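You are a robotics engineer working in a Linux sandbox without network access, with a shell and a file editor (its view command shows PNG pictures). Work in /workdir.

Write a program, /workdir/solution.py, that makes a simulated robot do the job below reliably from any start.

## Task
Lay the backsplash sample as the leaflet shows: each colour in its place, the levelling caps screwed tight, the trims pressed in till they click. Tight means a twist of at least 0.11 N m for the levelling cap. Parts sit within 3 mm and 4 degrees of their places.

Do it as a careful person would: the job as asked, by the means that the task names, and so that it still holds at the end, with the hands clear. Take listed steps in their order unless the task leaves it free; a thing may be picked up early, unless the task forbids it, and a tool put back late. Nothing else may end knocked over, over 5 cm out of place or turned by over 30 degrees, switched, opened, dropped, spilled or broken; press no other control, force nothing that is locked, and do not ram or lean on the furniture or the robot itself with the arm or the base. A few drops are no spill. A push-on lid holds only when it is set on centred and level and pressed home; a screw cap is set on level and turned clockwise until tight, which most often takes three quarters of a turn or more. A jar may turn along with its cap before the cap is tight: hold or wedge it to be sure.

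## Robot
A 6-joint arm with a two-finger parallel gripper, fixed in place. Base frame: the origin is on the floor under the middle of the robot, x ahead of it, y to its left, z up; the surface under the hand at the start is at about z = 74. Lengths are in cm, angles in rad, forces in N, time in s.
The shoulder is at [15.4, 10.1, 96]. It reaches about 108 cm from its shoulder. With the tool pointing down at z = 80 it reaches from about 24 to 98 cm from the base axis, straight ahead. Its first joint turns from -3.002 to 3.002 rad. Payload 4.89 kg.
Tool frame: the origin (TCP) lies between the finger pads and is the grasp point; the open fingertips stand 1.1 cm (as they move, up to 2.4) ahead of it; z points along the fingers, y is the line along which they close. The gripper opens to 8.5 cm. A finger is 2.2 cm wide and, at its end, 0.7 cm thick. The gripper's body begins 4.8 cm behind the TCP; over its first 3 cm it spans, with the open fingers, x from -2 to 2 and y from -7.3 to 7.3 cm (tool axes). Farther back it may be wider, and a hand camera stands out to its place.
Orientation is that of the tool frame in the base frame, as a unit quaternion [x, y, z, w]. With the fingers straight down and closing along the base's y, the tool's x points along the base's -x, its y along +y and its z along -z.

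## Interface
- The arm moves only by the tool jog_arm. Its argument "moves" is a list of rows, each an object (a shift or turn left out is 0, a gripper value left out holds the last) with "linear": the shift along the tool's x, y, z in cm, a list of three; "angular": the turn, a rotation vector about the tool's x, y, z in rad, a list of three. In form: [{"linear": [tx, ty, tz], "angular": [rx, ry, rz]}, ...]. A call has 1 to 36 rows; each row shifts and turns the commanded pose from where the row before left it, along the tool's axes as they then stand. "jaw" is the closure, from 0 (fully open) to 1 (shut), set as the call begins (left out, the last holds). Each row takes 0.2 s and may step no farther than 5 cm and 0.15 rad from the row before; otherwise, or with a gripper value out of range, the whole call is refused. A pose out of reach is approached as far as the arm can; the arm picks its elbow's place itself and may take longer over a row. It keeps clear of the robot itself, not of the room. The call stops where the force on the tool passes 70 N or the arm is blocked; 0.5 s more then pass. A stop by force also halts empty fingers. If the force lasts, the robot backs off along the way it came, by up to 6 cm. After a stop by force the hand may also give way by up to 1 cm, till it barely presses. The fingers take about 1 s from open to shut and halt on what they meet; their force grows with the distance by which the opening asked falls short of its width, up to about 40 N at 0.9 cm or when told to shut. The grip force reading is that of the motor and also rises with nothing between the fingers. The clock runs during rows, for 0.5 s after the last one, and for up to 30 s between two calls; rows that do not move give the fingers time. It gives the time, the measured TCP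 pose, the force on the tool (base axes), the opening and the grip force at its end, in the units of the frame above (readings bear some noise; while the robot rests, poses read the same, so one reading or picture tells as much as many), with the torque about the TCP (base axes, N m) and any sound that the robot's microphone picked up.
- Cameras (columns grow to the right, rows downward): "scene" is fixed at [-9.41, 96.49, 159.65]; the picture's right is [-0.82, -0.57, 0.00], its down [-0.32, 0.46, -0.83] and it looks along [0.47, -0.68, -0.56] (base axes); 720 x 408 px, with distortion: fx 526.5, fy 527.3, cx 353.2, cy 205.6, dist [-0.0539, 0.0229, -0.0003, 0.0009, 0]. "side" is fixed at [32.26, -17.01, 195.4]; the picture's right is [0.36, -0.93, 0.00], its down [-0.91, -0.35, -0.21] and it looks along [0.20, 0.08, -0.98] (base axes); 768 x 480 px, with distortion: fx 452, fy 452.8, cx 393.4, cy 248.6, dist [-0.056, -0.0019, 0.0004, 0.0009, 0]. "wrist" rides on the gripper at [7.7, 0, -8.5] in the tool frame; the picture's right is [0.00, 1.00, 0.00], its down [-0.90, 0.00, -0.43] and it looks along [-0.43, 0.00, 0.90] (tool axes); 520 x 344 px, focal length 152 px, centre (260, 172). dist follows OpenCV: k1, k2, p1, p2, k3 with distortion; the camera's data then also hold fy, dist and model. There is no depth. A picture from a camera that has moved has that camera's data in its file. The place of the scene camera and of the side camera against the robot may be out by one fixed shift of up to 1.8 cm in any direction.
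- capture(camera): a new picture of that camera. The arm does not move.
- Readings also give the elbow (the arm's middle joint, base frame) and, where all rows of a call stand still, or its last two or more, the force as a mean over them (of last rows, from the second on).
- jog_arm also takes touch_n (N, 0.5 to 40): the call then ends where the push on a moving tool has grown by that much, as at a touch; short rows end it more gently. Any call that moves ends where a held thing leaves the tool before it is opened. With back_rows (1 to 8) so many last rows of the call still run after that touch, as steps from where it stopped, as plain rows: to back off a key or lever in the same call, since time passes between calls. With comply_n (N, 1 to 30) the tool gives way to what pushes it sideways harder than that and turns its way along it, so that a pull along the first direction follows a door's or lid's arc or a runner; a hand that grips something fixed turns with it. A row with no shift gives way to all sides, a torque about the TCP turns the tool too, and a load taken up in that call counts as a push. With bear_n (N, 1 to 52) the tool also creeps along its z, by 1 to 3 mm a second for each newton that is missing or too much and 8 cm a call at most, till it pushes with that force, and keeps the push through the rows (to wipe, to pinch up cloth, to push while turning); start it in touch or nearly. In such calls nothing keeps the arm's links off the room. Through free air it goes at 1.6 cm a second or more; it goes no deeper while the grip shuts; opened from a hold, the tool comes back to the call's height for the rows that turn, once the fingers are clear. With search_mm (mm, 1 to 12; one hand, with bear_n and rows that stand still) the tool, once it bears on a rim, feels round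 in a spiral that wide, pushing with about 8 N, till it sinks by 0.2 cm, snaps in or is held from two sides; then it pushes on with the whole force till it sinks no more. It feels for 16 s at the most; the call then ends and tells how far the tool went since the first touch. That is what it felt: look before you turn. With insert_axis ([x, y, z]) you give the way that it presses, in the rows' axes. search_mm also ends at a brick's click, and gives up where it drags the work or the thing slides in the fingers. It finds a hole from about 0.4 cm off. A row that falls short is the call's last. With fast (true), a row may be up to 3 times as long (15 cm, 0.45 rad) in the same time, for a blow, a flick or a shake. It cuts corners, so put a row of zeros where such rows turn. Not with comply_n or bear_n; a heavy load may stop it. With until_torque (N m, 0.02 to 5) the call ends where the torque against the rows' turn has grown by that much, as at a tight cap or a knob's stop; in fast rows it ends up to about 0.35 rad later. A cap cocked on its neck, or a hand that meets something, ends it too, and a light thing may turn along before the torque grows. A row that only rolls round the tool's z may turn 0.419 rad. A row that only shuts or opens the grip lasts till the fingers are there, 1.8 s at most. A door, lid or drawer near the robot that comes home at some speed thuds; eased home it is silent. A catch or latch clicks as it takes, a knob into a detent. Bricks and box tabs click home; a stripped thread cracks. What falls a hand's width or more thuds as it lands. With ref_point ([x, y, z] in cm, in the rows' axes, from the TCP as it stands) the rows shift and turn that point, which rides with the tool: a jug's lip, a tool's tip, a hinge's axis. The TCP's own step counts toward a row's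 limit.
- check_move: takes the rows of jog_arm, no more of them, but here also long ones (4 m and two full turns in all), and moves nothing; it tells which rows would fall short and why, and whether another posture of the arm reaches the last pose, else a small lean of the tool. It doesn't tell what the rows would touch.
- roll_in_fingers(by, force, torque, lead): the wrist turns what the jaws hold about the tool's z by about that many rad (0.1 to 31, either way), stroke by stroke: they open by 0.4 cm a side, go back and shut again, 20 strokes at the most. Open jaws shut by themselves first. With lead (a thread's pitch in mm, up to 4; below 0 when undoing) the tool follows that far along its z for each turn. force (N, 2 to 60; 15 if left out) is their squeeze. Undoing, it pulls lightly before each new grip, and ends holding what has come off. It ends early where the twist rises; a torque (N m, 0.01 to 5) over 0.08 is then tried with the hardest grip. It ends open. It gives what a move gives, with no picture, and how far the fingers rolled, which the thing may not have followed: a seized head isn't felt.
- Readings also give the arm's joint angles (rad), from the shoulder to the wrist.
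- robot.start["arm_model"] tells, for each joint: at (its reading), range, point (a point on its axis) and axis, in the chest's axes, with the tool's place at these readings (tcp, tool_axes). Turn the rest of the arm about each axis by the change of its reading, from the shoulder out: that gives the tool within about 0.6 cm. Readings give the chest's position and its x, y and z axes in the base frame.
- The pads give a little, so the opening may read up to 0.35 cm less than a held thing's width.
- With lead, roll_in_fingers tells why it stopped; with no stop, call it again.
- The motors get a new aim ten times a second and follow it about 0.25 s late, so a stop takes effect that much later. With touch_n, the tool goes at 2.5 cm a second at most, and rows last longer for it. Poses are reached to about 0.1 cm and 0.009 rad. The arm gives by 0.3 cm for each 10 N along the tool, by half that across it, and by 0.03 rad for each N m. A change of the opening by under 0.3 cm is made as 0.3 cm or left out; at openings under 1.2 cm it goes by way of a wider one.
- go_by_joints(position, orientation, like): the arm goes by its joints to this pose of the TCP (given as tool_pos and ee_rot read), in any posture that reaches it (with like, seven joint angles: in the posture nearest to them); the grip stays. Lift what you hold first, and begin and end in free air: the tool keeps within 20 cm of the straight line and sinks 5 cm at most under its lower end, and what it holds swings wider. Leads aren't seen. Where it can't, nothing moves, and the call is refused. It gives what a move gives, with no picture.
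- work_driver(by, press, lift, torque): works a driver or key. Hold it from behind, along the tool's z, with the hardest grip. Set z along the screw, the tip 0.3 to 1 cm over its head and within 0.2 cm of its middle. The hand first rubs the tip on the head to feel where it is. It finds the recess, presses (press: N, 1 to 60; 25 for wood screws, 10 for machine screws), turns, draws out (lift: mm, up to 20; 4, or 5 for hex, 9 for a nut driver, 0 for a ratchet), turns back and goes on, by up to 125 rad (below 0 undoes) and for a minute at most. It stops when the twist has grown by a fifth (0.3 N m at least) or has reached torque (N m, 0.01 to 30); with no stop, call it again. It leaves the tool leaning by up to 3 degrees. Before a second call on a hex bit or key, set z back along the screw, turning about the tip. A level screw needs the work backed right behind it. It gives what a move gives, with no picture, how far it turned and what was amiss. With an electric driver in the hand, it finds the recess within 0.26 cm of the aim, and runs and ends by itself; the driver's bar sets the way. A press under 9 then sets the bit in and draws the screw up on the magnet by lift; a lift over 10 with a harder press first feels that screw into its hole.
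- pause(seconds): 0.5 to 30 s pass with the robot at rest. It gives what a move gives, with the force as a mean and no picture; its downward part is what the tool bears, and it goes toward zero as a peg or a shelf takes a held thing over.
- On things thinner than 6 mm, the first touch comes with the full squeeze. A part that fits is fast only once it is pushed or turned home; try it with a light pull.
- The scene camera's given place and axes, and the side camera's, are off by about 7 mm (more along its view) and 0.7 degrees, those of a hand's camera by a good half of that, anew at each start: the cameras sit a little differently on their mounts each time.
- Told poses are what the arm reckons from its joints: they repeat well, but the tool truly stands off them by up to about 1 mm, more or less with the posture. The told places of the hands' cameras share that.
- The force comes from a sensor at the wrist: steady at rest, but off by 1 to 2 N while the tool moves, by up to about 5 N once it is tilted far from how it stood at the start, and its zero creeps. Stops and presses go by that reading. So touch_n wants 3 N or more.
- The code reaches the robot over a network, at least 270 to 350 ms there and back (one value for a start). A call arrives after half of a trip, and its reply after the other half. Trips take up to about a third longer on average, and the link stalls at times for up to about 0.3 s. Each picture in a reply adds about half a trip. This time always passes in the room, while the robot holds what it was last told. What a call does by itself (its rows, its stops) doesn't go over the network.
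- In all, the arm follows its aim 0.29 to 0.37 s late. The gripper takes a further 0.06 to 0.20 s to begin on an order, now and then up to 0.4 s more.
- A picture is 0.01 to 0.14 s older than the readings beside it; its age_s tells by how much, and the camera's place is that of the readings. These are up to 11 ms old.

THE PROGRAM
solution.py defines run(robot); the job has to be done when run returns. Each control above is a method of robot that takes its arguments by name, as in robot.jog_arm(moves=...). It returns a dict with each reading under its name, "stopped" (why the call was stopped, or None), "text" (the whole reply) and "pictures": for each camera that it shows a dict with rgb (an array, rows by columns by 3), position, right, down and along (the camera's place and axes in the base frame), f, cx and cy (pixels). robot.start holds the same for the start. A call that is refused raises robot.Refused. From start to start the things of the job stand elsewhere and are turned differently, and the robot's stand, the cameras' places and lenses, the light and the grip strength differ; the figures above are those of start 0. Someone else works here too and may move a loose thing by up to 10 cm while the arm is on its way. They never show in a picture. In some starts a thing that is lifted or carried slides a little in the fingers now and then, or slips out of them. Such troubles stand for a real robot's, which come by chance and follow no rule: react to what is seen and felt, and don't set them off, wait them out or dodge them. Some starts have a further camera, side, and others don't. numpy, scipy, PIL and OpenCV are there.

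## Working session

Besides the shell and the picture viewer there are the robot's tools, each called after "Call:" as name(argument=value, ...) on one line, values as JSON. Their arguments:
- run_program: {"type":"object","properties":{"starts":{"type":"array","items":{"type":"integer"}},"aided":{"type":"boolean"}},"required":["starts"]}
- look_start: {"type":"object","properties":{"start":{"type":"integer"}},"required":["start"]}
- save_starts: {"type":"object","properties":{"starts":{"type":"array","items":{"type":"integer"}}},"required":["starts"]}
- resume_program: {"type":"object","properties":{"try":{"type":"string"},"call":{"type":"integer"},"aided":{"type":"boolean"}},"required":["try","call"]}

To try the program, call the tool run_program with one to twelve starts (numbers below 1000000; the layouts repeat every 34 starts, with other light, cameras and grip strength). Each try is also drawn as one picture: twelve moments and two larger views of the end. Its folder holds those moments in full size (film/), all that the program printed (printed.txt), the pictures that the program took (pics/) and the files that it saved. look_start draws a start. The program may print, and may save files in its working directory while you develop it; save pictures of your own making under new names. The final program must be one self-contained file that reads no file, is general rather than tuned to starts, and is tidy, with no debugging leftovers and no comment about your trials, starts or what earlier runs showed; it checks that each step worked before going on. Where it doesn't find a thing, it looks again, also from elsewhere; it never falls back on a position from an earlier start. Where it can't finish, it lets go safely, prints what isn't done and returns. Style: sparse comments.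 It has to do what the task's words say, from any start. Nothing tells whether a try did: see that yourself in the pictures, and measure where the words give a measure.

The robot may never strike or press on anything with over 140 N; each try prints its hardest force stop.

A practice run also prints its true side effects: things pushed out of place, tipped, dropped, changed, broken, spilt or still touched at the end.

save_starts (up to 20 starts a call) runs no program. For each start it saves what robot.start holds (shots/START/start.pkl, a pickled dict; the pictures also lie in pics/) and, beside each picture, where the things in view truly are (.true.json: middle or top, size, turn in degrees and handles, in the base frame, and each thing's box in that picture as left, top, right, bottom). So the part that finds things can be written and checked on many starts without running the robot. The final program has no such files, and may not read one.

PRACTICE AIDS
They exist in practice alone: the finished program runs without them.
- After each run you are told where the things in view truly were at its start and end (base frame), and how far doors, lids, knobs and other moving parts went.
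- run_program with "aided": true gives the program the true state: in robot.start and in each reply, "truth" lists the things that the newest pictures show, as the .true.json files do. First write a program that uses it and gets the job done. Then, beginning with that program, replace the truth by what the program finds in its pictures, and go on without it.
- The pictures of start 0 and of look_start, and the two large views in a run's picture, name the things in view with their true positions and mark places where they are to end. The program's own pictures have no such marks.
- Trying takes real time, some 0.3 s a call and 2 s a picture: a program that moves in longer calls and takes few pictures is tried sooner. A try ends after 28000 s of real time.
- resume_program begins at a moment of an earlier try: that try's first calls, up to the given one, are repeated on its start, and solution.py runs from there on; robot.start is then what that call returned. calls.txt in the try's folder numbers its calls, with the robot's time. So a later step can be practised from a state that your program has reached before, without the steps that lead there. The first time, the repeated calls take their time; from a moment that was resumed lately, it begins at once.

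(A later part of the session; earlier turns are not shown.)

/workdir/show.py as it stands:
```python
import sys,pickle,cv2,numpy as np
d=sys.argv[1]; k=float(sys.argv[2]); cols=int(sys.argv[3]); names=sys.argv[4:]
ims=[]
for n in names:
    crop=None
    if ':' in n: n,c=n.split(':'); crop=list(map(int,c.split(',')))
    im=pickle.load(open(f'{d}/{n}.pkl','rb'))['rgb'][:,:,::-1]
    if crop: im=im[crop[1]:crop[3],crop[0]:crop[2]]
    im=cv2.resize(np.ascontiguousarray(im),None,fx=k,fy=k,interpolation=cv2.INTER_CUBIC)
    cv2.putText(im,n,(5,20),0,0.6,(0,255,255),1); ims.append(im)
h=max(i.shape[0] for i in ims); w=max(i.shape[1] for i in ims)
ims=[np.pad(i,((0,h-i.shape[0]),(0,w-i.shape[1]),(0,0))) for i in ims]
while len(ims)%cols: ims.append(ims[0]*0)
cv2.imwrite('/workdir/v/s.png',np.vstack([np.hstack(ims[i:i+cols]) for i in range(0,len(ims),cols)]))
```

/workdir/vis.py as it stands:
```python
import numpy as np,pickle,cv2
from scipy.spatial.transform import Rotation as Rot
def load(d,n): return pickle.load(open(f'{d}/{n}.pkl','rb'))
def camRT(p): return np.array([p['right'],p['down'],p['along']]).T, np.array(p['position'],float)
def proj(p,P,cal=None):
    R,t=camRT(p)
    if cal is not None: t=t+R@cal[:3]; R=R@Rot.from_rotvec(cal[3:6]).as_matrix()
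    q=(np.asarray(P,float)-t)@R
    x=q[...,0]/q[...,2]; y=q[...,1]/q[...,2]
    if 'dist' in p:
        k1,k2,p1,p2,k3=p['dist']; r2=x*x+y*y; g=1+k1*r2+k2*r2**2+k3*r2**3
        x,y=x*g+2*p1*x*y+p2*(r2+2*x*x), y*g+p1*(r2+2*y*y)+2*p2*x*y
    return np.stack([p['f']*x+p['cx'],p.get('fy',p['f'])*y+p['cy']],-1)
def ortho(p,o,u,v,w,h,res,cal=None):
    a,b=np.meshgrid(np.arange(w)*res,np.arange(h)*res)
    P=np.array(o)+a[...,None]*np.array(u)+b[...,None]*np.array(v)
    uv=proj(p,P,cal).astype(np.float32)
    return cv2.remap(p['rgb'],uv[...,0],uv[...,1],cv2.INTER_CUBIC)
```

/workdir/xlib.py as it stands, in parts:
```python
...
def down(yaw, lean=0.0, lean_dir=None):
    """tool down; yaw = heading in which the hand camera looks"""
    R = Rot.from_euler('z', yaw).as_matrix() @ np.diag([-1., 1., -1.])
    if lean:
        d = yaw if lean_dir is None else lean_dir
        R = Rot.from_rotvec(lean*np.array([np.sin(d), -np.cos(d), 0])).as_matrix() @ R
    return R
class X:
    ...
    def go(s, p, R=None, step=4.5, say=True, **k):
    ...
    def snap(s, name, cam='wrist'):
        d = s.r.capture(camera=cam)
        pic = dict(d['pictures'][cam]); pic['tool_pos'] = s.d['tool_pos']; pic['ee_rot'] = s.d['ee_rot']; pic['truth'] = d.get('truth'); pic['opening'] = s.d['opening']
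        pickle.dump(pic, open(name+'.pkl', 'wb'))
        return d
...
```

View /workdir/v/s.png

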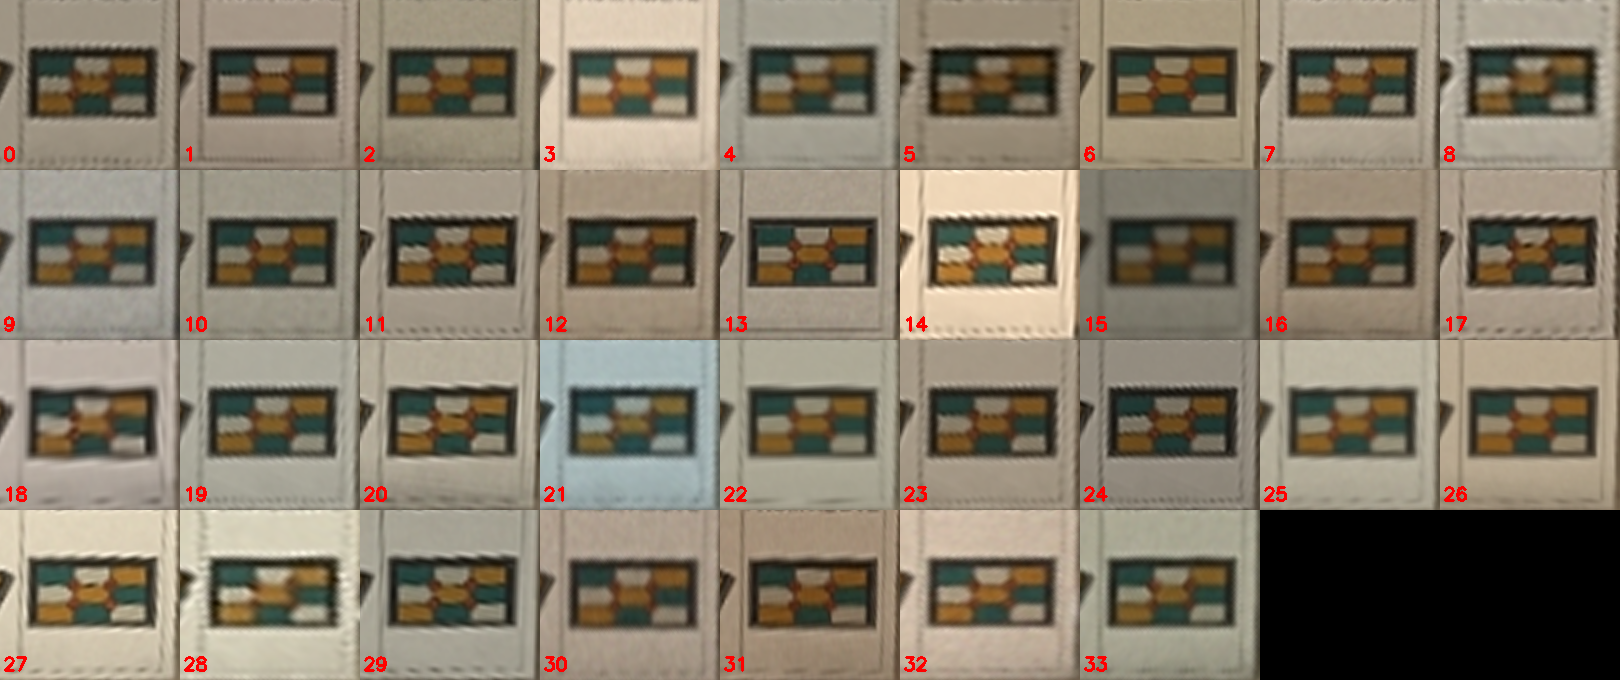

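View /workdir/v/a.png

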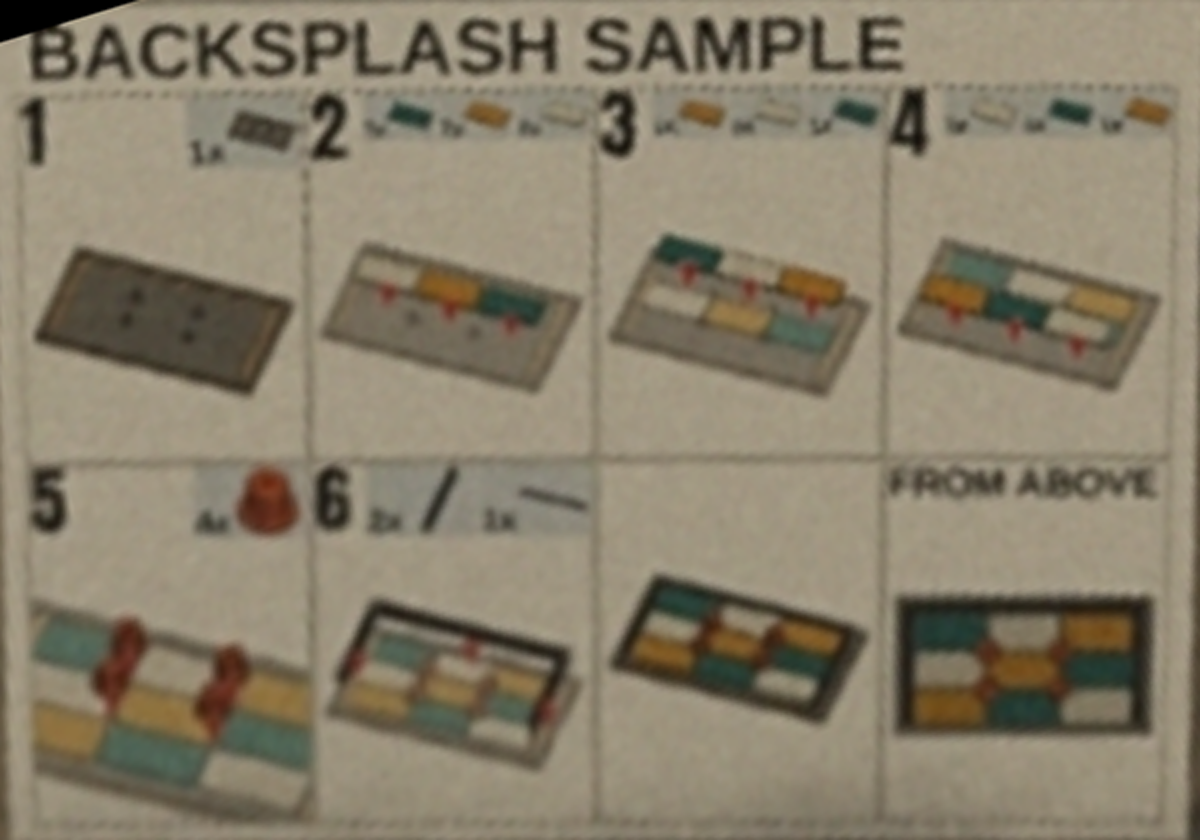

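```bash
cd /workdir; cat > e4.py <<'E'
def run(robot):
    x = X(robot)
    for i, h in enumerate([0.2, -0.6]):
        x.go([6+55*np.cos(h), 55*np.sin(h), 114], down(h), say=False); x.snap('s%d' % i)
E
cat xlib.py e4.py > solution.py
```

```text
(no output)
```

Call:
run_program(starts=[2,3,4,11,14,15,16,21,23,25,28,30])

```text
start 2: the program ran to its end; ended at 7 s after 4 calls; force stops 0; side effects: none; picture: runs/006_start2/film.png
truly, at the start (base frame, cm): backsplash tile middle [15.9, 84.5, 74.5], turned 13.0 degrees; backsplash tile middle [30.4, 72.9, 74.5], turned 171.0 degrees; backsplash tile middle [40.5, 84.7, 74.5], turned -26.0 degrees; backsplash tile middle [66.3, 19.6, 74.5], turned 27.0 degrees; backsplash tile middle [24.5, 64.3, 74.5], turned 122.0 degrees; backsplash tile middle [-0.3, 53.6, 74.5], turned 58.0 degrees; backsplash tile middle [15.7, 58.4, 74.5], turned 144.0 degrees; backsplash tile middle [38.3, 23.2, 74.5], turned -108.0 degrees; backsplash tile middle [66.4, 6.7, 74.5], turned 36.0 degrees; levelling cap middle [84.4, 36.9, 75.3], turned 5.0 degrees; levelling cap middle [82.1, 29.4, 75.3], turned 100.0 degrees; levelling cap middle [57.2, 24.7, 75.3], turned 32.0 degrees; levelling cap middle [85.3, 15.7, 75.3], turned 154.0 degrees; long trim middle [55.8, 58.6, 75.2], turned -38.0 degrees; short trim middle [71.1, 30.8, 75.2], turned 43.0 degrees; short trim middle [80.2, 41.4, 74.7], turned -55.0 degrees
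truly, at the end (base frame, cm): backsplash tile middle [15.9, 84.5, 74.5], turned 13.0 degrees; backsplash tile middle [30.4, 72.9, 74.5], turned 171.0 degrees; backsplash tile middle [40.5, 84.7, 74.5], turned -26.0 degrees; backsplash tile middle [66.3, 19.6, 74.5], turned 27.0 degrees; backsplash tile middle [24.5, 64.3, 74.5], turned 122.0 degrees; backsplash tile middle [-0.3, 53.6, 74.5], turned 58.0 degrees; backsplash tile middle [15.7, 58.4, 74.5], turned 144.0 degrees; backsplash tile middle [38.3, 23.2, 74.5], turned -108.0 degrees; backsplash tile middle [66.4, 6.7, 74.5], turned 36.0 degrees; levelling cap middle [84.4, 36.9, 75.3], turned 5.0 degrees; levelling cap middle [82.1, 29.4, 75.3], turned 100.0 degrees; levelling cap middle [57.2, 24.7, 75.3], turned 32.0 degrees; levelling cap middle [85.3, 15.7, 75.3], turned 154.0 degrees; long trim middle [55.8, 58.6, 75.2], turned -38.0 degrees; short trim middle [71.1, 30.8, 75.2], turned 43.0 degrees; short trim middle [80.2, 41.4, 74.7], turned -55.0 degrees

start 3: the program ran to its end; ended at 7 s after 4 calls; force stops 0; side effects: none; picture: runs/006_start3/film.png
truly, at the start (base frame, cm): backsplash tile middle [17.0, 66.2, 74.5], turned 44.0 degrees; backsplash tile middle [31.3, 79.9, 74.5], turned -120.0 degrees; backsplash tile middle [20.6, 80.7, 74.5], turned 45.0 degrees; backsplash tile middle [84.5, 15.2, 74.5], turned 67.0 degrees; backsplash tile middle [16.9, 35.4, 74.5], turned -132.0 degrees; backsplash tile middle [5.1, 60.8, 74.5], turned -45.0 degrees; backsplash tile middle [7.3, 87.7, 74.5], turned 29.0 degrees; backsplash tile middle [63.4, 21.1, 74.5], turned 125.0 degrees; backsplash tile middle [57.4, 6.1, 74.5], turned 166.0 degrees; levelling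 cap middle [71.5, 45.9, 75.3], turned -68.0 degrees; levelling cap middle [87.2, 36.2, 75.3], turned -24.0 degrees; levelling cap middle [73.9, 6.8, 75.3], turned -26.0 degrees; levelling cap middle [90.5, 26.4, 75.3], turned -164.0 degrees; long trim middle [50.6, 60.3, 75.2], turned -41.0 degrees; short trim middle [70.5, 26.1, 75.2], turned 45.0 degrees; short trim middle [73.7, 30.6, 75.2], turned 57.0 degrees
truly, at the end (base frame, cm): backsplash tile middle [17.0, 66.2, 74.5], turned 44.0 degrees; backsplash tile middle [31.3, 79.9, 74.5], turned -120.0 degrees; backsplash tile middle [20.6, 80.7, 74.5], turned 45.0 degrees; backsplash tile middle [84.5, 15.2, 74.5], turned 67.0 degrees; backsplash tile middle [16.9, 35.4, 74.5], turned -132.0 degrees; backsplash tile middle [5.1, 60.8, 74.5], turned -45.0 degrees; backsplash tile middle [7.3, 87.7, 74.5], turned 29.0 degrees; backsplash tile middle [63.4, 21.1, 74.5], turned 125.0 degrees; backsplash tile middle [57.4, 6.1, 74.5], turned 166.0 degrees; levelling cap middle [71.5, 45.9, 75.3], turned -68.0 degrees; levelling cap middle [87.2, 36.2, 75.3], turned -24.0 degrees; levelling cap middle [73.9, 6.8, 75.3], turned -26.0 degrees; levelling cap middle [90.5, 26.4, 75.3], turned -164.0 degrees; long trim middle [50.6, 60.3, 75.2], turned -41.0 degrees; short trim middle [70.5, 26.1, 75.2], turned 45.0 degrees; short trim middle [73.7, 30.6, 75.2], turned 57.0 degrees

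start 4: the program ran to its end; ended at 6 s after 4 calls; force stops 0; side effects: none; picture: runs/006_start4/film.png
truly, at the start (base frame, cm): backsplash tile middle [53.6, 57.1, 74.5], turned 169.0 degrees; backsplash tile middle [82.7, 45.3, 74.5], turned 4.0 degrees; backsplash tile middle [82.3, 67.9, 74.5], turned -111.0 degrees; backsplash tile middle [47.1, -19.7, 74.5], turned 62.0 degrees; backsplash tile middle [54.4, 36.3, 74.5], turned -5.0 degrees; backsplash tile middle [62.1, 68.4, 74.5], turned -15.0 degrees; backsplash tile middle [74.6, 55.3, 74.5], turned 160.0 degrees; backsplash tile middle [47.0, -0.5, 74.5], turned 52.0 degrees; backsplash tile middle [57.0, -27.2, 74.5], turned -79.0 degrees; levelling cap middle [88.0, -5.0, 75.3], turned -23.0 degrees; levelling cap middle [78.8, -5.7, 75.3], turned -176.0 degrees; levelling cap middle [77.9, -21.8, 75.3], turned -3.0 degrees; levelling cap middle [58.3, 0.8, 75.3], turned -89.0 degrees; long trim middle [87.1, 22.2, 75.2], turned -85.0 degrees; short trim middle [73.8, -13.5, 74.7], turned 88.0 degrees; short trim middle [93.8, -21.4, 74.7], turned 142.0 degrees
truly, at the end (base frame, cm): backsplash tile middle [53.6, 57.1, 74.5], turned 169.0 degrees; backsplash tile middle [82.7, 45.3, 74.5], turned 4.0 degrees; backsplash tile middle [82.3, 67.9, 74.5], turned -111.0 degrees; backsplash tile middle [47.1, -19.7, 74.5], turned 62.0 degrees; backsplash tile middle [54.4, 36.3, 74.5], turned -5.0 degrees; backsplash tile middle [62.1, 68.4, 74.5], turned -15.0 degrees; backsplash tile middle [74.6, 55.3, 74.5], turned 160.0 degrees; backsplash tile middle [47.0, -0.5, 74.5], turned 52.0 degrees; backsplash tile middle [57.0, -27.2, 74.5], turned -79.0 degrees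; levelling cap middle [88.0, -5.0, 75.3], turned -23.0 degrees; levelling cap middle [78.8, -5.7, 75.3], turned -176.0 degrees; levelling cap middle [77.9, -21.8, 75.3], turned -3.0 degrees; levelling cap middle [58.3, 0.8, 75.3], turned -89.0 degrees; long trim middle [87.1, 22.2, 75.2], turned -85.0 degrees; short trim middle [73.8, -13.5, 74.7], turned 88.0 degrees; short trim middle [93.8, -21.4, 74.7], turned 142.0 degrees

start 11: the program ran to its end; ended at 6 s after 4 calls; force stops 0; side effects: none; picture: runs/006_start11/film.png
truly, at the start (base frame, cm): backsplash tile middle [57.7, 64.5, 74.5], turned 4.0 degrees; backsplash tile middle [78.9, 54.2, 74.5], turned 3.0 degrees; backsplash tile middle [66.1, 85.2, 74.5], turned -55.0 degrees; backsplash tile middle [44.7, -6.8, 74.5], turned 50.0 degrees; backsplash tile middle [44.8, 53.0, 74.5], turned -125.0 degrees; backsplash tile middle [50.7, 74.7, 74.5], turned 82.0 degrees; backsplash tile middle [59.7, 55.1, 74.5], turned 7.0 degrees; backsplash tile middle [50.0, 5.8, 74.5], turned -13.0 degrees; backsplash tile middle [72.2, -1.7, 74.5], turned -174.0 degrees; levelling cap middle [84.0, -23.8, 75.3], turned -124.0 degrees; levelling cap middle [86.0, -6.2, 75.3], turned 107.0 degrees; levelling cap middle [61.0, -14.6, 75.3], turned 60.0 degrees; levelling cap middle [69.9, -17.3, 75.3], turned 7.0 degrees; long trim middle [79.1, 30.5, 75.2], turned -82.0 degrees; short trim middle [70.0, 7.4, 74.7], turned -83.0 degrees; short trim middle [89.9, 1.7, 74.7], turned 103.0 degrees
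truly, at the end (base frame, cm): backsplash tile middle [57.7, 64.5, 74.5], turned 4.0 degrees; backsplash tile middle [78.9, 54.2, 74.5], turned 3.0 degrees; backsplash tile middle [66.1, 85.2, 74.5], turned -55.0 degrees; backsplash tile middle [44.7, -6.8, 74.5], turned 50.0 degrees; backsplash tile middle [44.8, 53.0, 74.5], turned -125.0 degrees; backsplash tile middle [50.7, 74.7, 74.5], turned 82.0 degrees; backsplash tile middle [59.7, 55.1, 74.5], turned 7.0 degrees; backsplash tile middle [50.0, 5.8, 74.5], turned -13.0 degrees; backsplash tile middle [72.2, -1.7, 74.5], turned -174.0 degrees; levelling cap middle [84.0, -23.8, 75.3], turned -124.0 degrees; levelling cap middle [86.0, -6.2, 75.3], turned 107.0 degrees; levelling cap middle [61.0, -14.6, 75.3], turned 60.0 degrees; levelling cap middle [69.9, -17.3, 75.3], turned 7.0 degrees; long trim middle [79.1, 30.5, 75.2], turned -82.0 degrees; short trim middle [70.0, 7.4, 74.7], turned -83.0 degrees; short trim middle [89.9, 1.7, 74.7], turned 103.0 degrees

start 14: the program ran to its end; ended at 8 s after 4 calls; force stops 0; side effects: none; picture: runs/006_start14/film.png
truly, at the start (base frame, cm): backsplash tile middle [86.4, -13.6, 74.5], turned -175.0 degrees; backsplash tile middle [82.7, -25.5, 74.5], turned 138.0 degrees; backsplash tile middle [108.4, -18.7, 74.5], turned -19.0 degrees; backsplash tile middle [54.3, -80.5, 74.5], turned 86.0 degrees; backsplash tile middle [56.3, -13.9, 74.5], turned -71.0 degrees; backsplash tile middle [94.6, -2.1, 74.5], turned 42.0 degrees; backsplash tile middle [94.8, -26.5, 74.5], turned -35.0 degrees; backsplash tile middle [37.5, -51.4, 74.5], turned -45.0 degrees; backsplash tile middle [24.1, -57.7, 74.5], turned -112.0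 degrees; levelling cap middle [30.9, -32.3, 75.3], turned -149.0 degrees; levelling cap middle [36.8, -83.2, 75.3], turned -66.0 degrees; levelling cap middle [37.4, -60.5, 75.3], turned 45.0 degrees; levelling cap middle [32.5, -40.5, 75.3], turned -66.0 degrees; long trim middle [72.5, -48.5, 75.2], turned 43.0 degrees; short trim middle [43.0, -67.4, 75.2], turned -52.0 degrees; short trim middle [48.5, -69.7, 75.2], turned -45.0 degrees
truly, at the end (base frame, cm): backsplash tile middle [86.4, -13.6, 74.5], turned -175.0 degrees; backsplash tile middle [82.7, -25.5, 74.5], turned 138.0 degrees; backsplash tile middle [108.4, -18.7, 74.5], turned -19.0 degrees; backsplash tile middle [54.3, -80.5, 74.5], turned 86.0 degrees; backsplash tile middle [56.3, -13.9, 74.5], turned -71.0 degrees; backsplash tile middle [94.6, -2.1, 74.5], turned 42.0 degrees; backsplash tile middle [94.8, -26.5, 74.5], turned -35.0 degrees; backsplash tile middle [37.5, -51.4, 74.5], turned -45.0 degrees; backsplash tile middle [24.1, -57.7, 74.5], turned -112.0 degrees; levelling cap middle [30.9, -32.3, 75.3], turned -149.0 degrees; levelling cap middle [36.8, -83.2, 75.3], turned -66.0 degrees; levelling cap middle [37.4, -60.5, 75.3], turned 45.0 degrees; levelling cap middle [32.5, -40.5, 75.3], turned -66.0 degrees; long trim middle [72.5, -48.5, 75.2], turned 43.0 degrees; short trim middle [43.0, -67.4, 75.2], turned -52.0 degrees; short trim middle [48.5, -69.7, 75.2], turned -45.0 degrees

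start 15: the program ran to its end; ended at 8 s after 4 calls; force stops 0; side effects: none; picture: runs/006_start15/film.png
truly, at the start (base frame, cm): backsplash tile middle [43.1, 38.1, 74.5], turned 25.0 degrees; backsplash tile middle [70.8, 35.8, 74.5], turned -15.0 degrees; backsplash tile middle [70.0, 52.0, 74.5], turned -51.0 degrees; backsplash tile middle [60.9, -27.1, 74.5], turned 101.0 degrees; backsplash tile middle [57.1, 38.1, 74.5], turned -16.0 degrees; backsplash tile middle [54.9, 56.4, 74.5], turned 74.0 degrees; backsplash tile middle [83.8, 40.1, 74.5], turned -109.0 degrees; backsplash tile middle [49.1, -21.5, 74.5], turned 86.0 degrees; backsplash tile middle [49.8, -38.6, 74.5], turned 13.0 degrees; levelling cap middle [59.8, -39.5, 75.3], turned -69.0 degrees; levelling cap middle [76.6, -33.2, 75.3], turned 143.0 degrees; levelling cap middle [75.2, -39.2, 75.3], turned 96.0 degrees; levelling cap middle [67.8, -37.7, 75.3], turned -75.0 degrees; long trim middle [81.4, 12.0, 75.2], turned -89.0 degrees; short trim middle [88.3, -20.2, 74.7], turned 4.0 degrees; short trim middle [77.4, -18.6, 74.7], turned -155.0 degrees
truly, at the end (base frame, cm): backsplash tile middle [43.1, 38.1, 74.5], turned 25.0 degrees; backsplash tile middle [70.8, 35.8, 74.5], turned -15.0 degrees; backsplash tile middle [70.0, 52.0, 74.5], turned -51.0 degrees; backsplash tile middle [60.9, -27.1, 74.5], turned 101.0 degrees; backsplash tile middle [57.1, 38.1, 74.5], turned -16.0 degrees; backsplash tile middle [54.9, 56.4, 74.5], turned 74.0 degrees; backsplash tile middle [83.8, 40.1, 74.5], turned -109.0 degrees; backsplash tile middle [49.1, -21.5, 74.5], turned 86.0 degrees; backsplash tile middle [49.8, -38.6, 74.5], turned 13.0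 degrees; levelling cap middle [59.8, -39.5, 75.3], turned -69.0 degrees; levelling cap middle [76.6, -33.2, 75.3], turned 143.0 degrees; levelling cap middle [75.2, -39.2, 75.3], turned 96.0 degrees; levelling cap middle [67.8, -37.7, 75.3], turned -75.0 degrees; long trim middle [81.4, 12.0, 75.2], turned -89.0 degrees; short trim middle [88.3, -20.2, 74.7], turned 4.0 degrees; short trim middle [77.4, -18.6, 74.7], turned -155.0 degrees

start 16: the program ran to its end; ended at 8 s after 4 calls; force stops 0; side effects: none; picture: runs/006_start16/film.png
truly, at the start (base frame, cm): backsplash tile middle [5.2, 55.3, 74.5], turned -142.0 degrees; backsplash tile middle [19.6, 64.8, 74.5], turned -50.0 degrees; backsplash tile middle [36.8, 82.5, 74.5], turned -3.0 degrees; backsplash tile middle [53.8, 11.4, 74.5], turned -95.0 degrees; backsplash tile middle [9.4, 77.0, 74.5], turned 149.0 degrees; backsplash tile middle [-2.8, 64.2, 74.5], turned 77.0 degrees; backsplash tile middle [26.5, 94.5, 74.5], turned -31.0 degrees; backsplash tile middle [68.3, 25.2, 74.5], turned 15.0 degrees; backsplash tile middle [74.7, 0.4, 74.5], turned -68.0 degrees; levelling cap middle [63.2, 31.9, 75.3], turned -32.0 degrees; levelling cap middle [87.1, 16.4, 75.3], turned 28.0 degrees; levelling cap middle [84.9, 32.6, 75.3], turned 44.0 degrees; levelling cap middle [78.2, 17.0, 75.3], turned -67.0 degrees; long trim middle [55.2, 55.2, 75.2], turned -45.0 degrees; short trim middle [75.1, 32.8, 75.2], turned 34.0 degrees; short trim middle [90.3, 41.2, 74.7], turned 18.0 degrees
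truly, at the end (base frame, cm): backsplash tile middle [5.2, 55.3, 74.5], turned -142.0 degrees; backsplash tile middle [19.6, 64.8, 74.5], turned -50.0 degrees; backsplash tile middle [36.8, 82.5, 74.5], turned -3.0 degrees; backsplash tile middle [53.8, 11.4, 74.5], turned -95.0 degrees; backsplash tile middle [9.4, 77.0, 74.5], turned 149.0 degrees; backsplash tile middle [-2.8, 64.2, 74.5], turned 77.0 degrees; backsplash tile middle [26.5, 94.5, 74.5], turned -31.0 degrees; backsplash tile middle [68.3, 25.2, 74.5], turned 15.0 degrees; backsplash tile middle [74.7, 0.4, 74.5], turned -68.0 degrees; levelling cap middle [63.2, 31.9, 75.3], turned -32.0 degrees; levelling cap middle [87.1, 16.4, 75.3], turned 28.0 degrees; levelling cap middle [84.9, 32.6, 75.3], turned 44.0 degrees; levelling cap middle [78.2, 17.0, 75.3], turned -67.0 degrees; long trim middle [55.2, 55.2, 75.2], turned -45.0 degrees; short trim middle [75.1, 32.8, 75.2], turned 34.0 degrees; short trim middle [90.3, 41.2, 74.7], turned 18.0 degrees

start 21: the program ran to its end; ended at 7 s after 4 calls; force stops 0; side effects: none; picture: runs/006_start21/film.png
truly, at the start (base frame, cm): backsplash tile middle [51.5, 47.6, 74.5], turned -62.0 degrees; backsplash tile middle [80.9, 34.7, 74.5], turned 1.0 degrees; backsplash tile middle [66.9, 35.2, 74.5], turned 28.0 degrees; backsplash tile middle [55.0, -22.9, 74.5], turned 4.0 degrees; backsplash tile middle [46.2, 33.2, 74.5], turned 175.0 degrees; backsplash tile middle [63.5, 54.1, 74.5], turned -118.0 degrees; backsplash tile middle [83.8, 45.5, 74.5], turned 165.0 degrees; backsplash tile middle [45.6, -13.7, 74.5], turned 161.0 degrees; backsplash tile middle [67.8, -32.4, 74.5], turned -92.0 degrees;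 levelling cap middle [92.0, -20.0, 75.3], turned 118.0 degrees; levelling cap middle [78.3, 10.1, 75.3], turned -27.0 degrees; levelling cap middle [58.1, -42.4, 75.3], turned 60.0 degrees; levelling cap middle [70.9, -48.2, 75.3], turned -38.0 degrees; long trim middle [83.8, 1.3, 75.2], turned 90.0 degrees; short trim middle [73.5, -21.2, 75.2], turned -7.0 degrees; short trim middle [80.7, -19.5, 75.2], turned 0.0 degrees
truly, at the end (base frame, cm): backsplash tile middle [51.5, 47.6, 74.5], turned -62.0 degrees; backsplash tile middle [80.9, 34.7, 74.5], turned 1.0 degrees; backsplash tile middle [66.9, 35.2, 74.5], turned 28.0 degrees; backsplash tile middle [55.0, -22.9, 74.5], turned 4.0 degrees; backsplash tile middle [46.2, 33.2, 74.5], turned 175.0 degrees; backsplash tile middle [63.5, 54.1, 74.5], turned -118.0 degrees; backsplash tile middle [83.8, 45.5, 74.5], turned 165.0 degrees; backsplash tile middle [45.6, -13.7, 74.5], turned 161.0 degrees; backsplash tile middle [67.8, -32.4, 74.5], turned -92.0 degrees; levelling cap middle [92.0, -20.0, 75.3], turned 118.0 degrees; levelling cap middle [78.3, 10.1, 75.3], turned -27.0 degrees; levelling cap middle [58.1, -42.4, 75.3], turned 60.0 degrees; levelling cap middle [70.9, -48.2, 75.3], turned -38.0 degrees; long trim middle [83.8, 1.3, 75.2], turned 90.0 degrees; short trim middle [73.5, -21.2, 75.2], turned -7.0 degrees; short trim middle [80.7, -19.5, 75.2], turned 0.0 degrees

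start 23: the program ran to its end; ended at 6 s after 4 calls; force stops 0; side effects: none; picture: runs/006_start23/film.png
truly, at the start (base frame, cm): backsplash tile middle [60.9, 67.6, 74.5], turned -11.0 degrees; backsplash tile middle [88.5, 41.2, 74.5], turned -10.0 degrees; backsplash tile middle [81.8, 67.9, 74.5], turned 95.0 degrees; backsplash tile middle [61.7, -18.2, 74.5], turned -169.0 degrees; backsplash tile middle [57.6, 42.9, 74.5], turned -83.0 degrees; backsplash tile middle [70.3, 53.4, 74.5], turned 86.0 degrees; backsplash tile middle [89.5, 50.7, 74.5], turned 8.0 degrees; backsplash tile middle [74.9, -11.2, 74.5], turned 29.0 degrees; backsplash tile middle [64.0, -31.4, 74.5], turned 160.0 degrees; levelling cap middle [71.7, -39.0, 75.3], turned 79.0 degrees; levelling cap middle [54.1, -1.5, 75.3], turned -159.0 degrees; levelling cap middle [100.9, -15.6, 75.3], turned 101.0 degrees; levelling cap middle [73.3, -20.3, 75.3], turned -31.0 degrees; long trim middle [90.8, 11.6, 75.2], turned -107.0 degrees; short trim middle [92.3, -15.3, 74.7], turned -178.0 degrees; short trim middle [86.3, -15.5, 75.2], turned -15.0 degrees
truly, at the end (base frame, cm): backsplash tile middle [60.9, 67.6, 74.5], turned -11.0 degrees; backsplash tile middle [88.5, 41.2, 74.5], turned -10.0 degrees; backsplash tile middle [81.8, 67.9, 74.5], turned 95.0 degrees; backsplash tile middle [61.7, -18.2, 74.5], turned -169.0 degrees; backsplash tile middle [57.6, 42.9, 74.5], turned -83.0 degrees; backsplash tile middle [70.3, 53.4, 74.5], turned 86.0 degrees; backsplash tile middle [89.5, 50.7, 74.5], turned 8.0 degrees; backsplash tile middle [74.9, -11.2, 74.5], turned 29.0 degrees; backsplash tile middle [64.0, -31.4, 74.5], turned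 160.0 degrees; levelling cap middle [71.7, -39.0, 75.3], turned 79.0 degrees; levelling cap middle [54.1, -1.5, 75.3], turned -159.0 degrees; levelling cap middle [100.9, -15.6, 75.3], turned 101.0 degrees; levelling cap middle [73.3, -20.3, 75.3], turned -31.0 degrees; long trim middle [90.8, 11.6, 75.2], turned -107.0 degrees; short trim middle [92.3, -15.3, 74.7], turned -178.0 degrees; short trim middle [86.3, -15.5, 75.2], turned -15.0 degrees

start 25: the program ran to its end; ended at 7 s after 4 calls; force stops 0; side effects: none; picture: runs/006_start25/film.png
truly, at the start (base frame, cm): backsplash tile middle [19.9, 69.0, 74.5], turned 38.0 degrees; backsplash tile middle [35.4, 77.9, 74.5], turned -6.0 degrees; backsplash tile middle [31.4, 89.4, 74.5], turned -148.0 degrees; backsplash tile middle [90.2, 18.0, 74.5], turned 56.0 degrees; backsplash tile middle [16.9, 46.2, 74.5], turned 73.0 degrees; backsplash tile middle [4.1, 65.1, 74.5], turned 63.0 degrees; backsplash tile middle [8.8, 87.1, 74.5], turned 150.0 degrees; backsplash tile middle [61.7, 14.0, 74.5], turned -119.0 degrees; backsplash tile middle [72.7, 12.8, 74.5], turned 50.0 degrees; levelling cap middle [65.2, 23.9, 75.3], turned -37.0 degrees; levelling cap middle [48.0, 17.3, 75.3], turned -146.0 degrees; levelling cap middle [87.3, 38.5, 75.3], turned 64.0 degrees; levelling cap middle [66.4, -2.7, 75.3], turned 166.0 degrees; long trim middle [50.2, 58.2, 75.2], turned -47.0 degrees; short trim middle [70.0, 29.6, 75.2], turned 36.0 degrees; short trim middle [71.9, 37.4, 75.2], turned 53.0 degrees
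truly, at the end (base frame, cm): backsplash tile middle [19.9, 69.0, 74.5], turned 38.0 degrees; backsplash tile middle [35.4, 77.9, 74.5], turned -6.0 degrees; backsplash tile middle [31.4, 89.4, 74.5], turned -148.0 degrees; backsplash tile middle [90.2, 18.0, 74.5], turned 56.0 degrees; backsplash tile middle [16.9, 46.2, 74.5], turned 73.0 degrees; backsplash tile middle [4.1, 65.1, 74.5], turned 63.0 degrees; backsplash tile middle [8.8, 87.1, 74.5], turned 150.0 degrees; backsplash tile middle [61.7, 14.0, 74.5], turned -119.0 degrees; backsplash tile middle [72.7, 12.8, 74.5], turned 50.0 degrees; levelling cap middle [65.2, 23.9, 75.3], turned -37.0 degrees; levelling cap middle [48.0, 17.3, 75.3], turned -146.0 degrees; levelling cap middle [87.3, 38.5, 75.3], turned 64.0 degrees; levelling cap middle [66.4, -2.7, 75.3], turned 166.0 degrees; long trim middle [50.2, 58.2, 75.2], turned -47.0 degrees; short trim middle [70.0, 29.6, 75.2], turned 36.0 degrees; short trim middle [71.9, 37.4, 75.2], turned 53.0 degrees

start 28: the program ran to its end; ended at 6 s after 4 calls; force stops 0; side effects: none; picture: runs/006_start28/film.png
truly, at the start (base frame, cm): backsplash tile middle [51.1, 55.0, 74.5], turned -137.0 degrees; backsplash tile middle [77.3, 47.6, 74.5], turned 17.0 degrees; backsplash tile middle [78.2, 73.6, 74.5], turned -147.0 degrees; backsplash tile middle [92.9, -10.7, 74.5], turned -58.0 degrees; backsplash tile middle [63.6, 46.6, 74.5], turned 11.0 degrees; backsplash tile middle [54.3, 71.2, 74.5], turned -37.0 degrees; backsplash tile middle [68.2, 61.3, 74.5], turned 45.0 degrees; backsplash tile middle [52.1, -5.7, 74.5], turned 139.0 degrees; backsplash tile middle [82.5, -24.9, 74.5], turned 176.0 degrees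; levelling cap middle [42.0, 19.6, 75.3], turned 39.0 degrees; levelling cap middle [61.4, -14.0, 75.3], turned -16.0 degrees; levelling cap middle [68.7, -35.0, 75.3], turned 95.0 degrees; levelling cap middle [48.7, -20.5, 75.3], turned 143.0 degrees; long trim middle [77.9, 20.3, 75.2], turned -97.0 degrees; short trim middle [78.1, -12.8, 75.2], turned -30.0 degrees; short trim middle [59.6, -34.8, 74.7], turned 19.0 degrees
truly, at the end (base frame, cm): backsplash tile middle [51.1, 55.0, 74.5], turned -137.0 degrees; backsplash tile middle [77.3, 47.6, 74.5], turned 17.0 degrees; backsplash tile middle [78.2, 73.6, 74.5], turned -147.0 degrees; backsplash tile middle [92.9, -10.7, 74.5], turned -58.0 degrees; backsplash tile middle [63.6, 46.6, 74.5], turned 11.0 degrees; backsplash tile middle [54.3, 71.2, 74.5], turned -37.0 degrees; backsplash tile middle [68.2, 61.3, 74.5], turned 45.0 degrees; backsplash tile middle [52.1, -5.7, 74.5], turned 139.0 degrees; backsplash tile middle [82.5, -24.9, 74.5], turned 176.0 degrees; levelling cap middle [42.0, 19.6, 75.3], turned 39.0 degrees; levelling cap middle [61.4, -14.0, 75.3], turned -16.0 degrees; levelling cap middle [68.7, -35.0, 75.3], turned 95.0 degrees; levelling cap middle [48.7, -20.5, 75.3], turned 143.0 degrees; long trim middle [77.9, 20.3, 75.2], turned -97.0 degrees; short trim middle [78.1, -12.8, 75.2], turned -30.0 degrees; short trim middle [59.6, -34.8, 74.7], turned 19.0 degrees

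start 30: the program ran to its end; ended at 6 s after 4 calls; force stops 0; side effects: none; picture: runs/006_start30/film.png
truly, at the start (base frame, cm): backsplash tile middle [74.7, 56.4, 74.5], turned 8.0 degrees; backsplash tile middle [68.6, 34.8, 74.5], turned 21.0 degrees; backsplash tile middle [52.2, 60.2, 74.5], turned -173.0 degrees; backsplash tile middle [57.6, -23.5, 74.5], turned -1.0 degrees; backsplash tile middle [44.6, 20.4, 74.5], turned 172.0 degrees; backsplash tile middle [54.7, 48.7, 74.5], turned 20.0 degrees; backsplash tile middle [89.1, 42.9, 74.5], turned 9.0 degrees; backsplash tile middle [58.1, -15.5, 74.5], turned -3.0 degrees; backsplash tile middle [42.7, -27.1, 74.5], turned 141.0 degrees; levelling cap middle [90.6, -13.2, 75.3], turned -92.0 degrees; levelling cap middle [44.0, -36.3, 75.3], turned 173.0 degrees; levelling cap middle [40.3, -2.2, 75.3], turned -80.0 degrees; levelling cap middle [60.4, -41.2, 75.3], turned -164.0 degrees; long trim middle [80.8, 2.9, 75.2], turned -82.0 degrees; short trim middle [76.6, -23.7, 75.2], turned -15.0 degrees; short trim middle [67.8, -24.8, 74.7], turned 164.0 degrees
truly, at the end (base frame, cm): backsplash tile middle [74.7, 56.4, 74.5], turned 8.0 degrees; backsplash tile middle [68.6, 34.8, 74.5], turned 21.0 degrees; backsplash tile middle [52.2, 60.2, 74.5], turned -173.0 degrees; backsplash tile middle [57.6, -23.5, 74.5], turned -1.0 degrees; backsplash tile middle [44.6, 20.4, 74.5], turned 172.0 degrees; backsplash tile middle [54.7, 48.7, 74.5], turned 20.0 degrees; backsplash tile middle [89.1, 42.9, 74.5], turned 9.0 degrees; backsplash tile middle [58.1, -15.5, 74.5], turned -3.0 degrees; backsplash tile middle [42.7, -27.1, 74.5], turned 141.0 degrees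; levelling cap middle [90.6, -13.2, 75.3], turned -92.0 degrees; levelling cap middle [44.0, -36.3, 75.3], turned 173.0 degrees; levelling cap middle [40.3, -2.2, 75.3], turned -80.0 degrees; levelling cap middle [60.4, -41.2, 75.3], turned -164.0 degrees; long trim middle [80.8, 2.9, 75.2], turned -82.0 degrees; short trim middle [76.6, -23.7, 75.2], turned -15.0 degrees; short trim middle [67.8, -24.8, 74.7], turned 164.0 degrees
```

```bash
cd /workdir
python3 -c "
from vis import *
x=np.load('v/x1.npy');d='runs/004_start1'
st=pickle.load(open('shots/1/start.pkl','rb'));w=st['pictures']['wrist'];R,t=camRT(w);Rt=np.array(st['arm_model']['tool_axes']).T
print(Rt.T@(t-st['tool_pos']),(Rt.T@R).round(4))
for n in ['b1','b5','j0']:
    p=load(d,n); R,t=camRT(p); Rt=Rot.from_quat(p['ee_rot']).as_matrix(); print((Rt.T@(t-p['tool_pos'])).round(3),(Rt.T@R).round(4).tolist())
"
python3 show.py runs/004_start1 1.5 2 j0:0,150,520,344 j2:0,150,520,344 j4:0,150,520,344 j6:0,150,520,344 j8:0,150,520,344 j10:0,150,520,344; python3 -c "
import cv2;i=cv2.imread('v/s.png');cv2.imwrite('v/s.png',(255*(i/255.)**.6).astype('uint8'))"
```

```text
[ 7.710004e+00  6.916000e-03 -8.390000e+00] [[ 0.0019 -0.9031 -0.4295]
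 [ 1.      0.0027 -0.0011]
 [ 0.0022 -0.4295  0.9031]]
[ 7.72 -0.03 -8.39] [[0.0012, -0.903, -0.4296], [1.0, 0.0021, -0.0014], [0.0022, -0.4296, 0.903]]
[ 7.692  0.013 -8.369] [[0.0006, -0.9038, -0.4282], [1.0, -0.0002, 0.0019], [-0.0018, -0.4281, 0.9038]]
[ 7.72   0.029 -8.384] [[0.0014, -0.9033, -0.4288], [1.0, 0.0027, -0.0025], [0.0034, -0.4288, 0.9033]]
```

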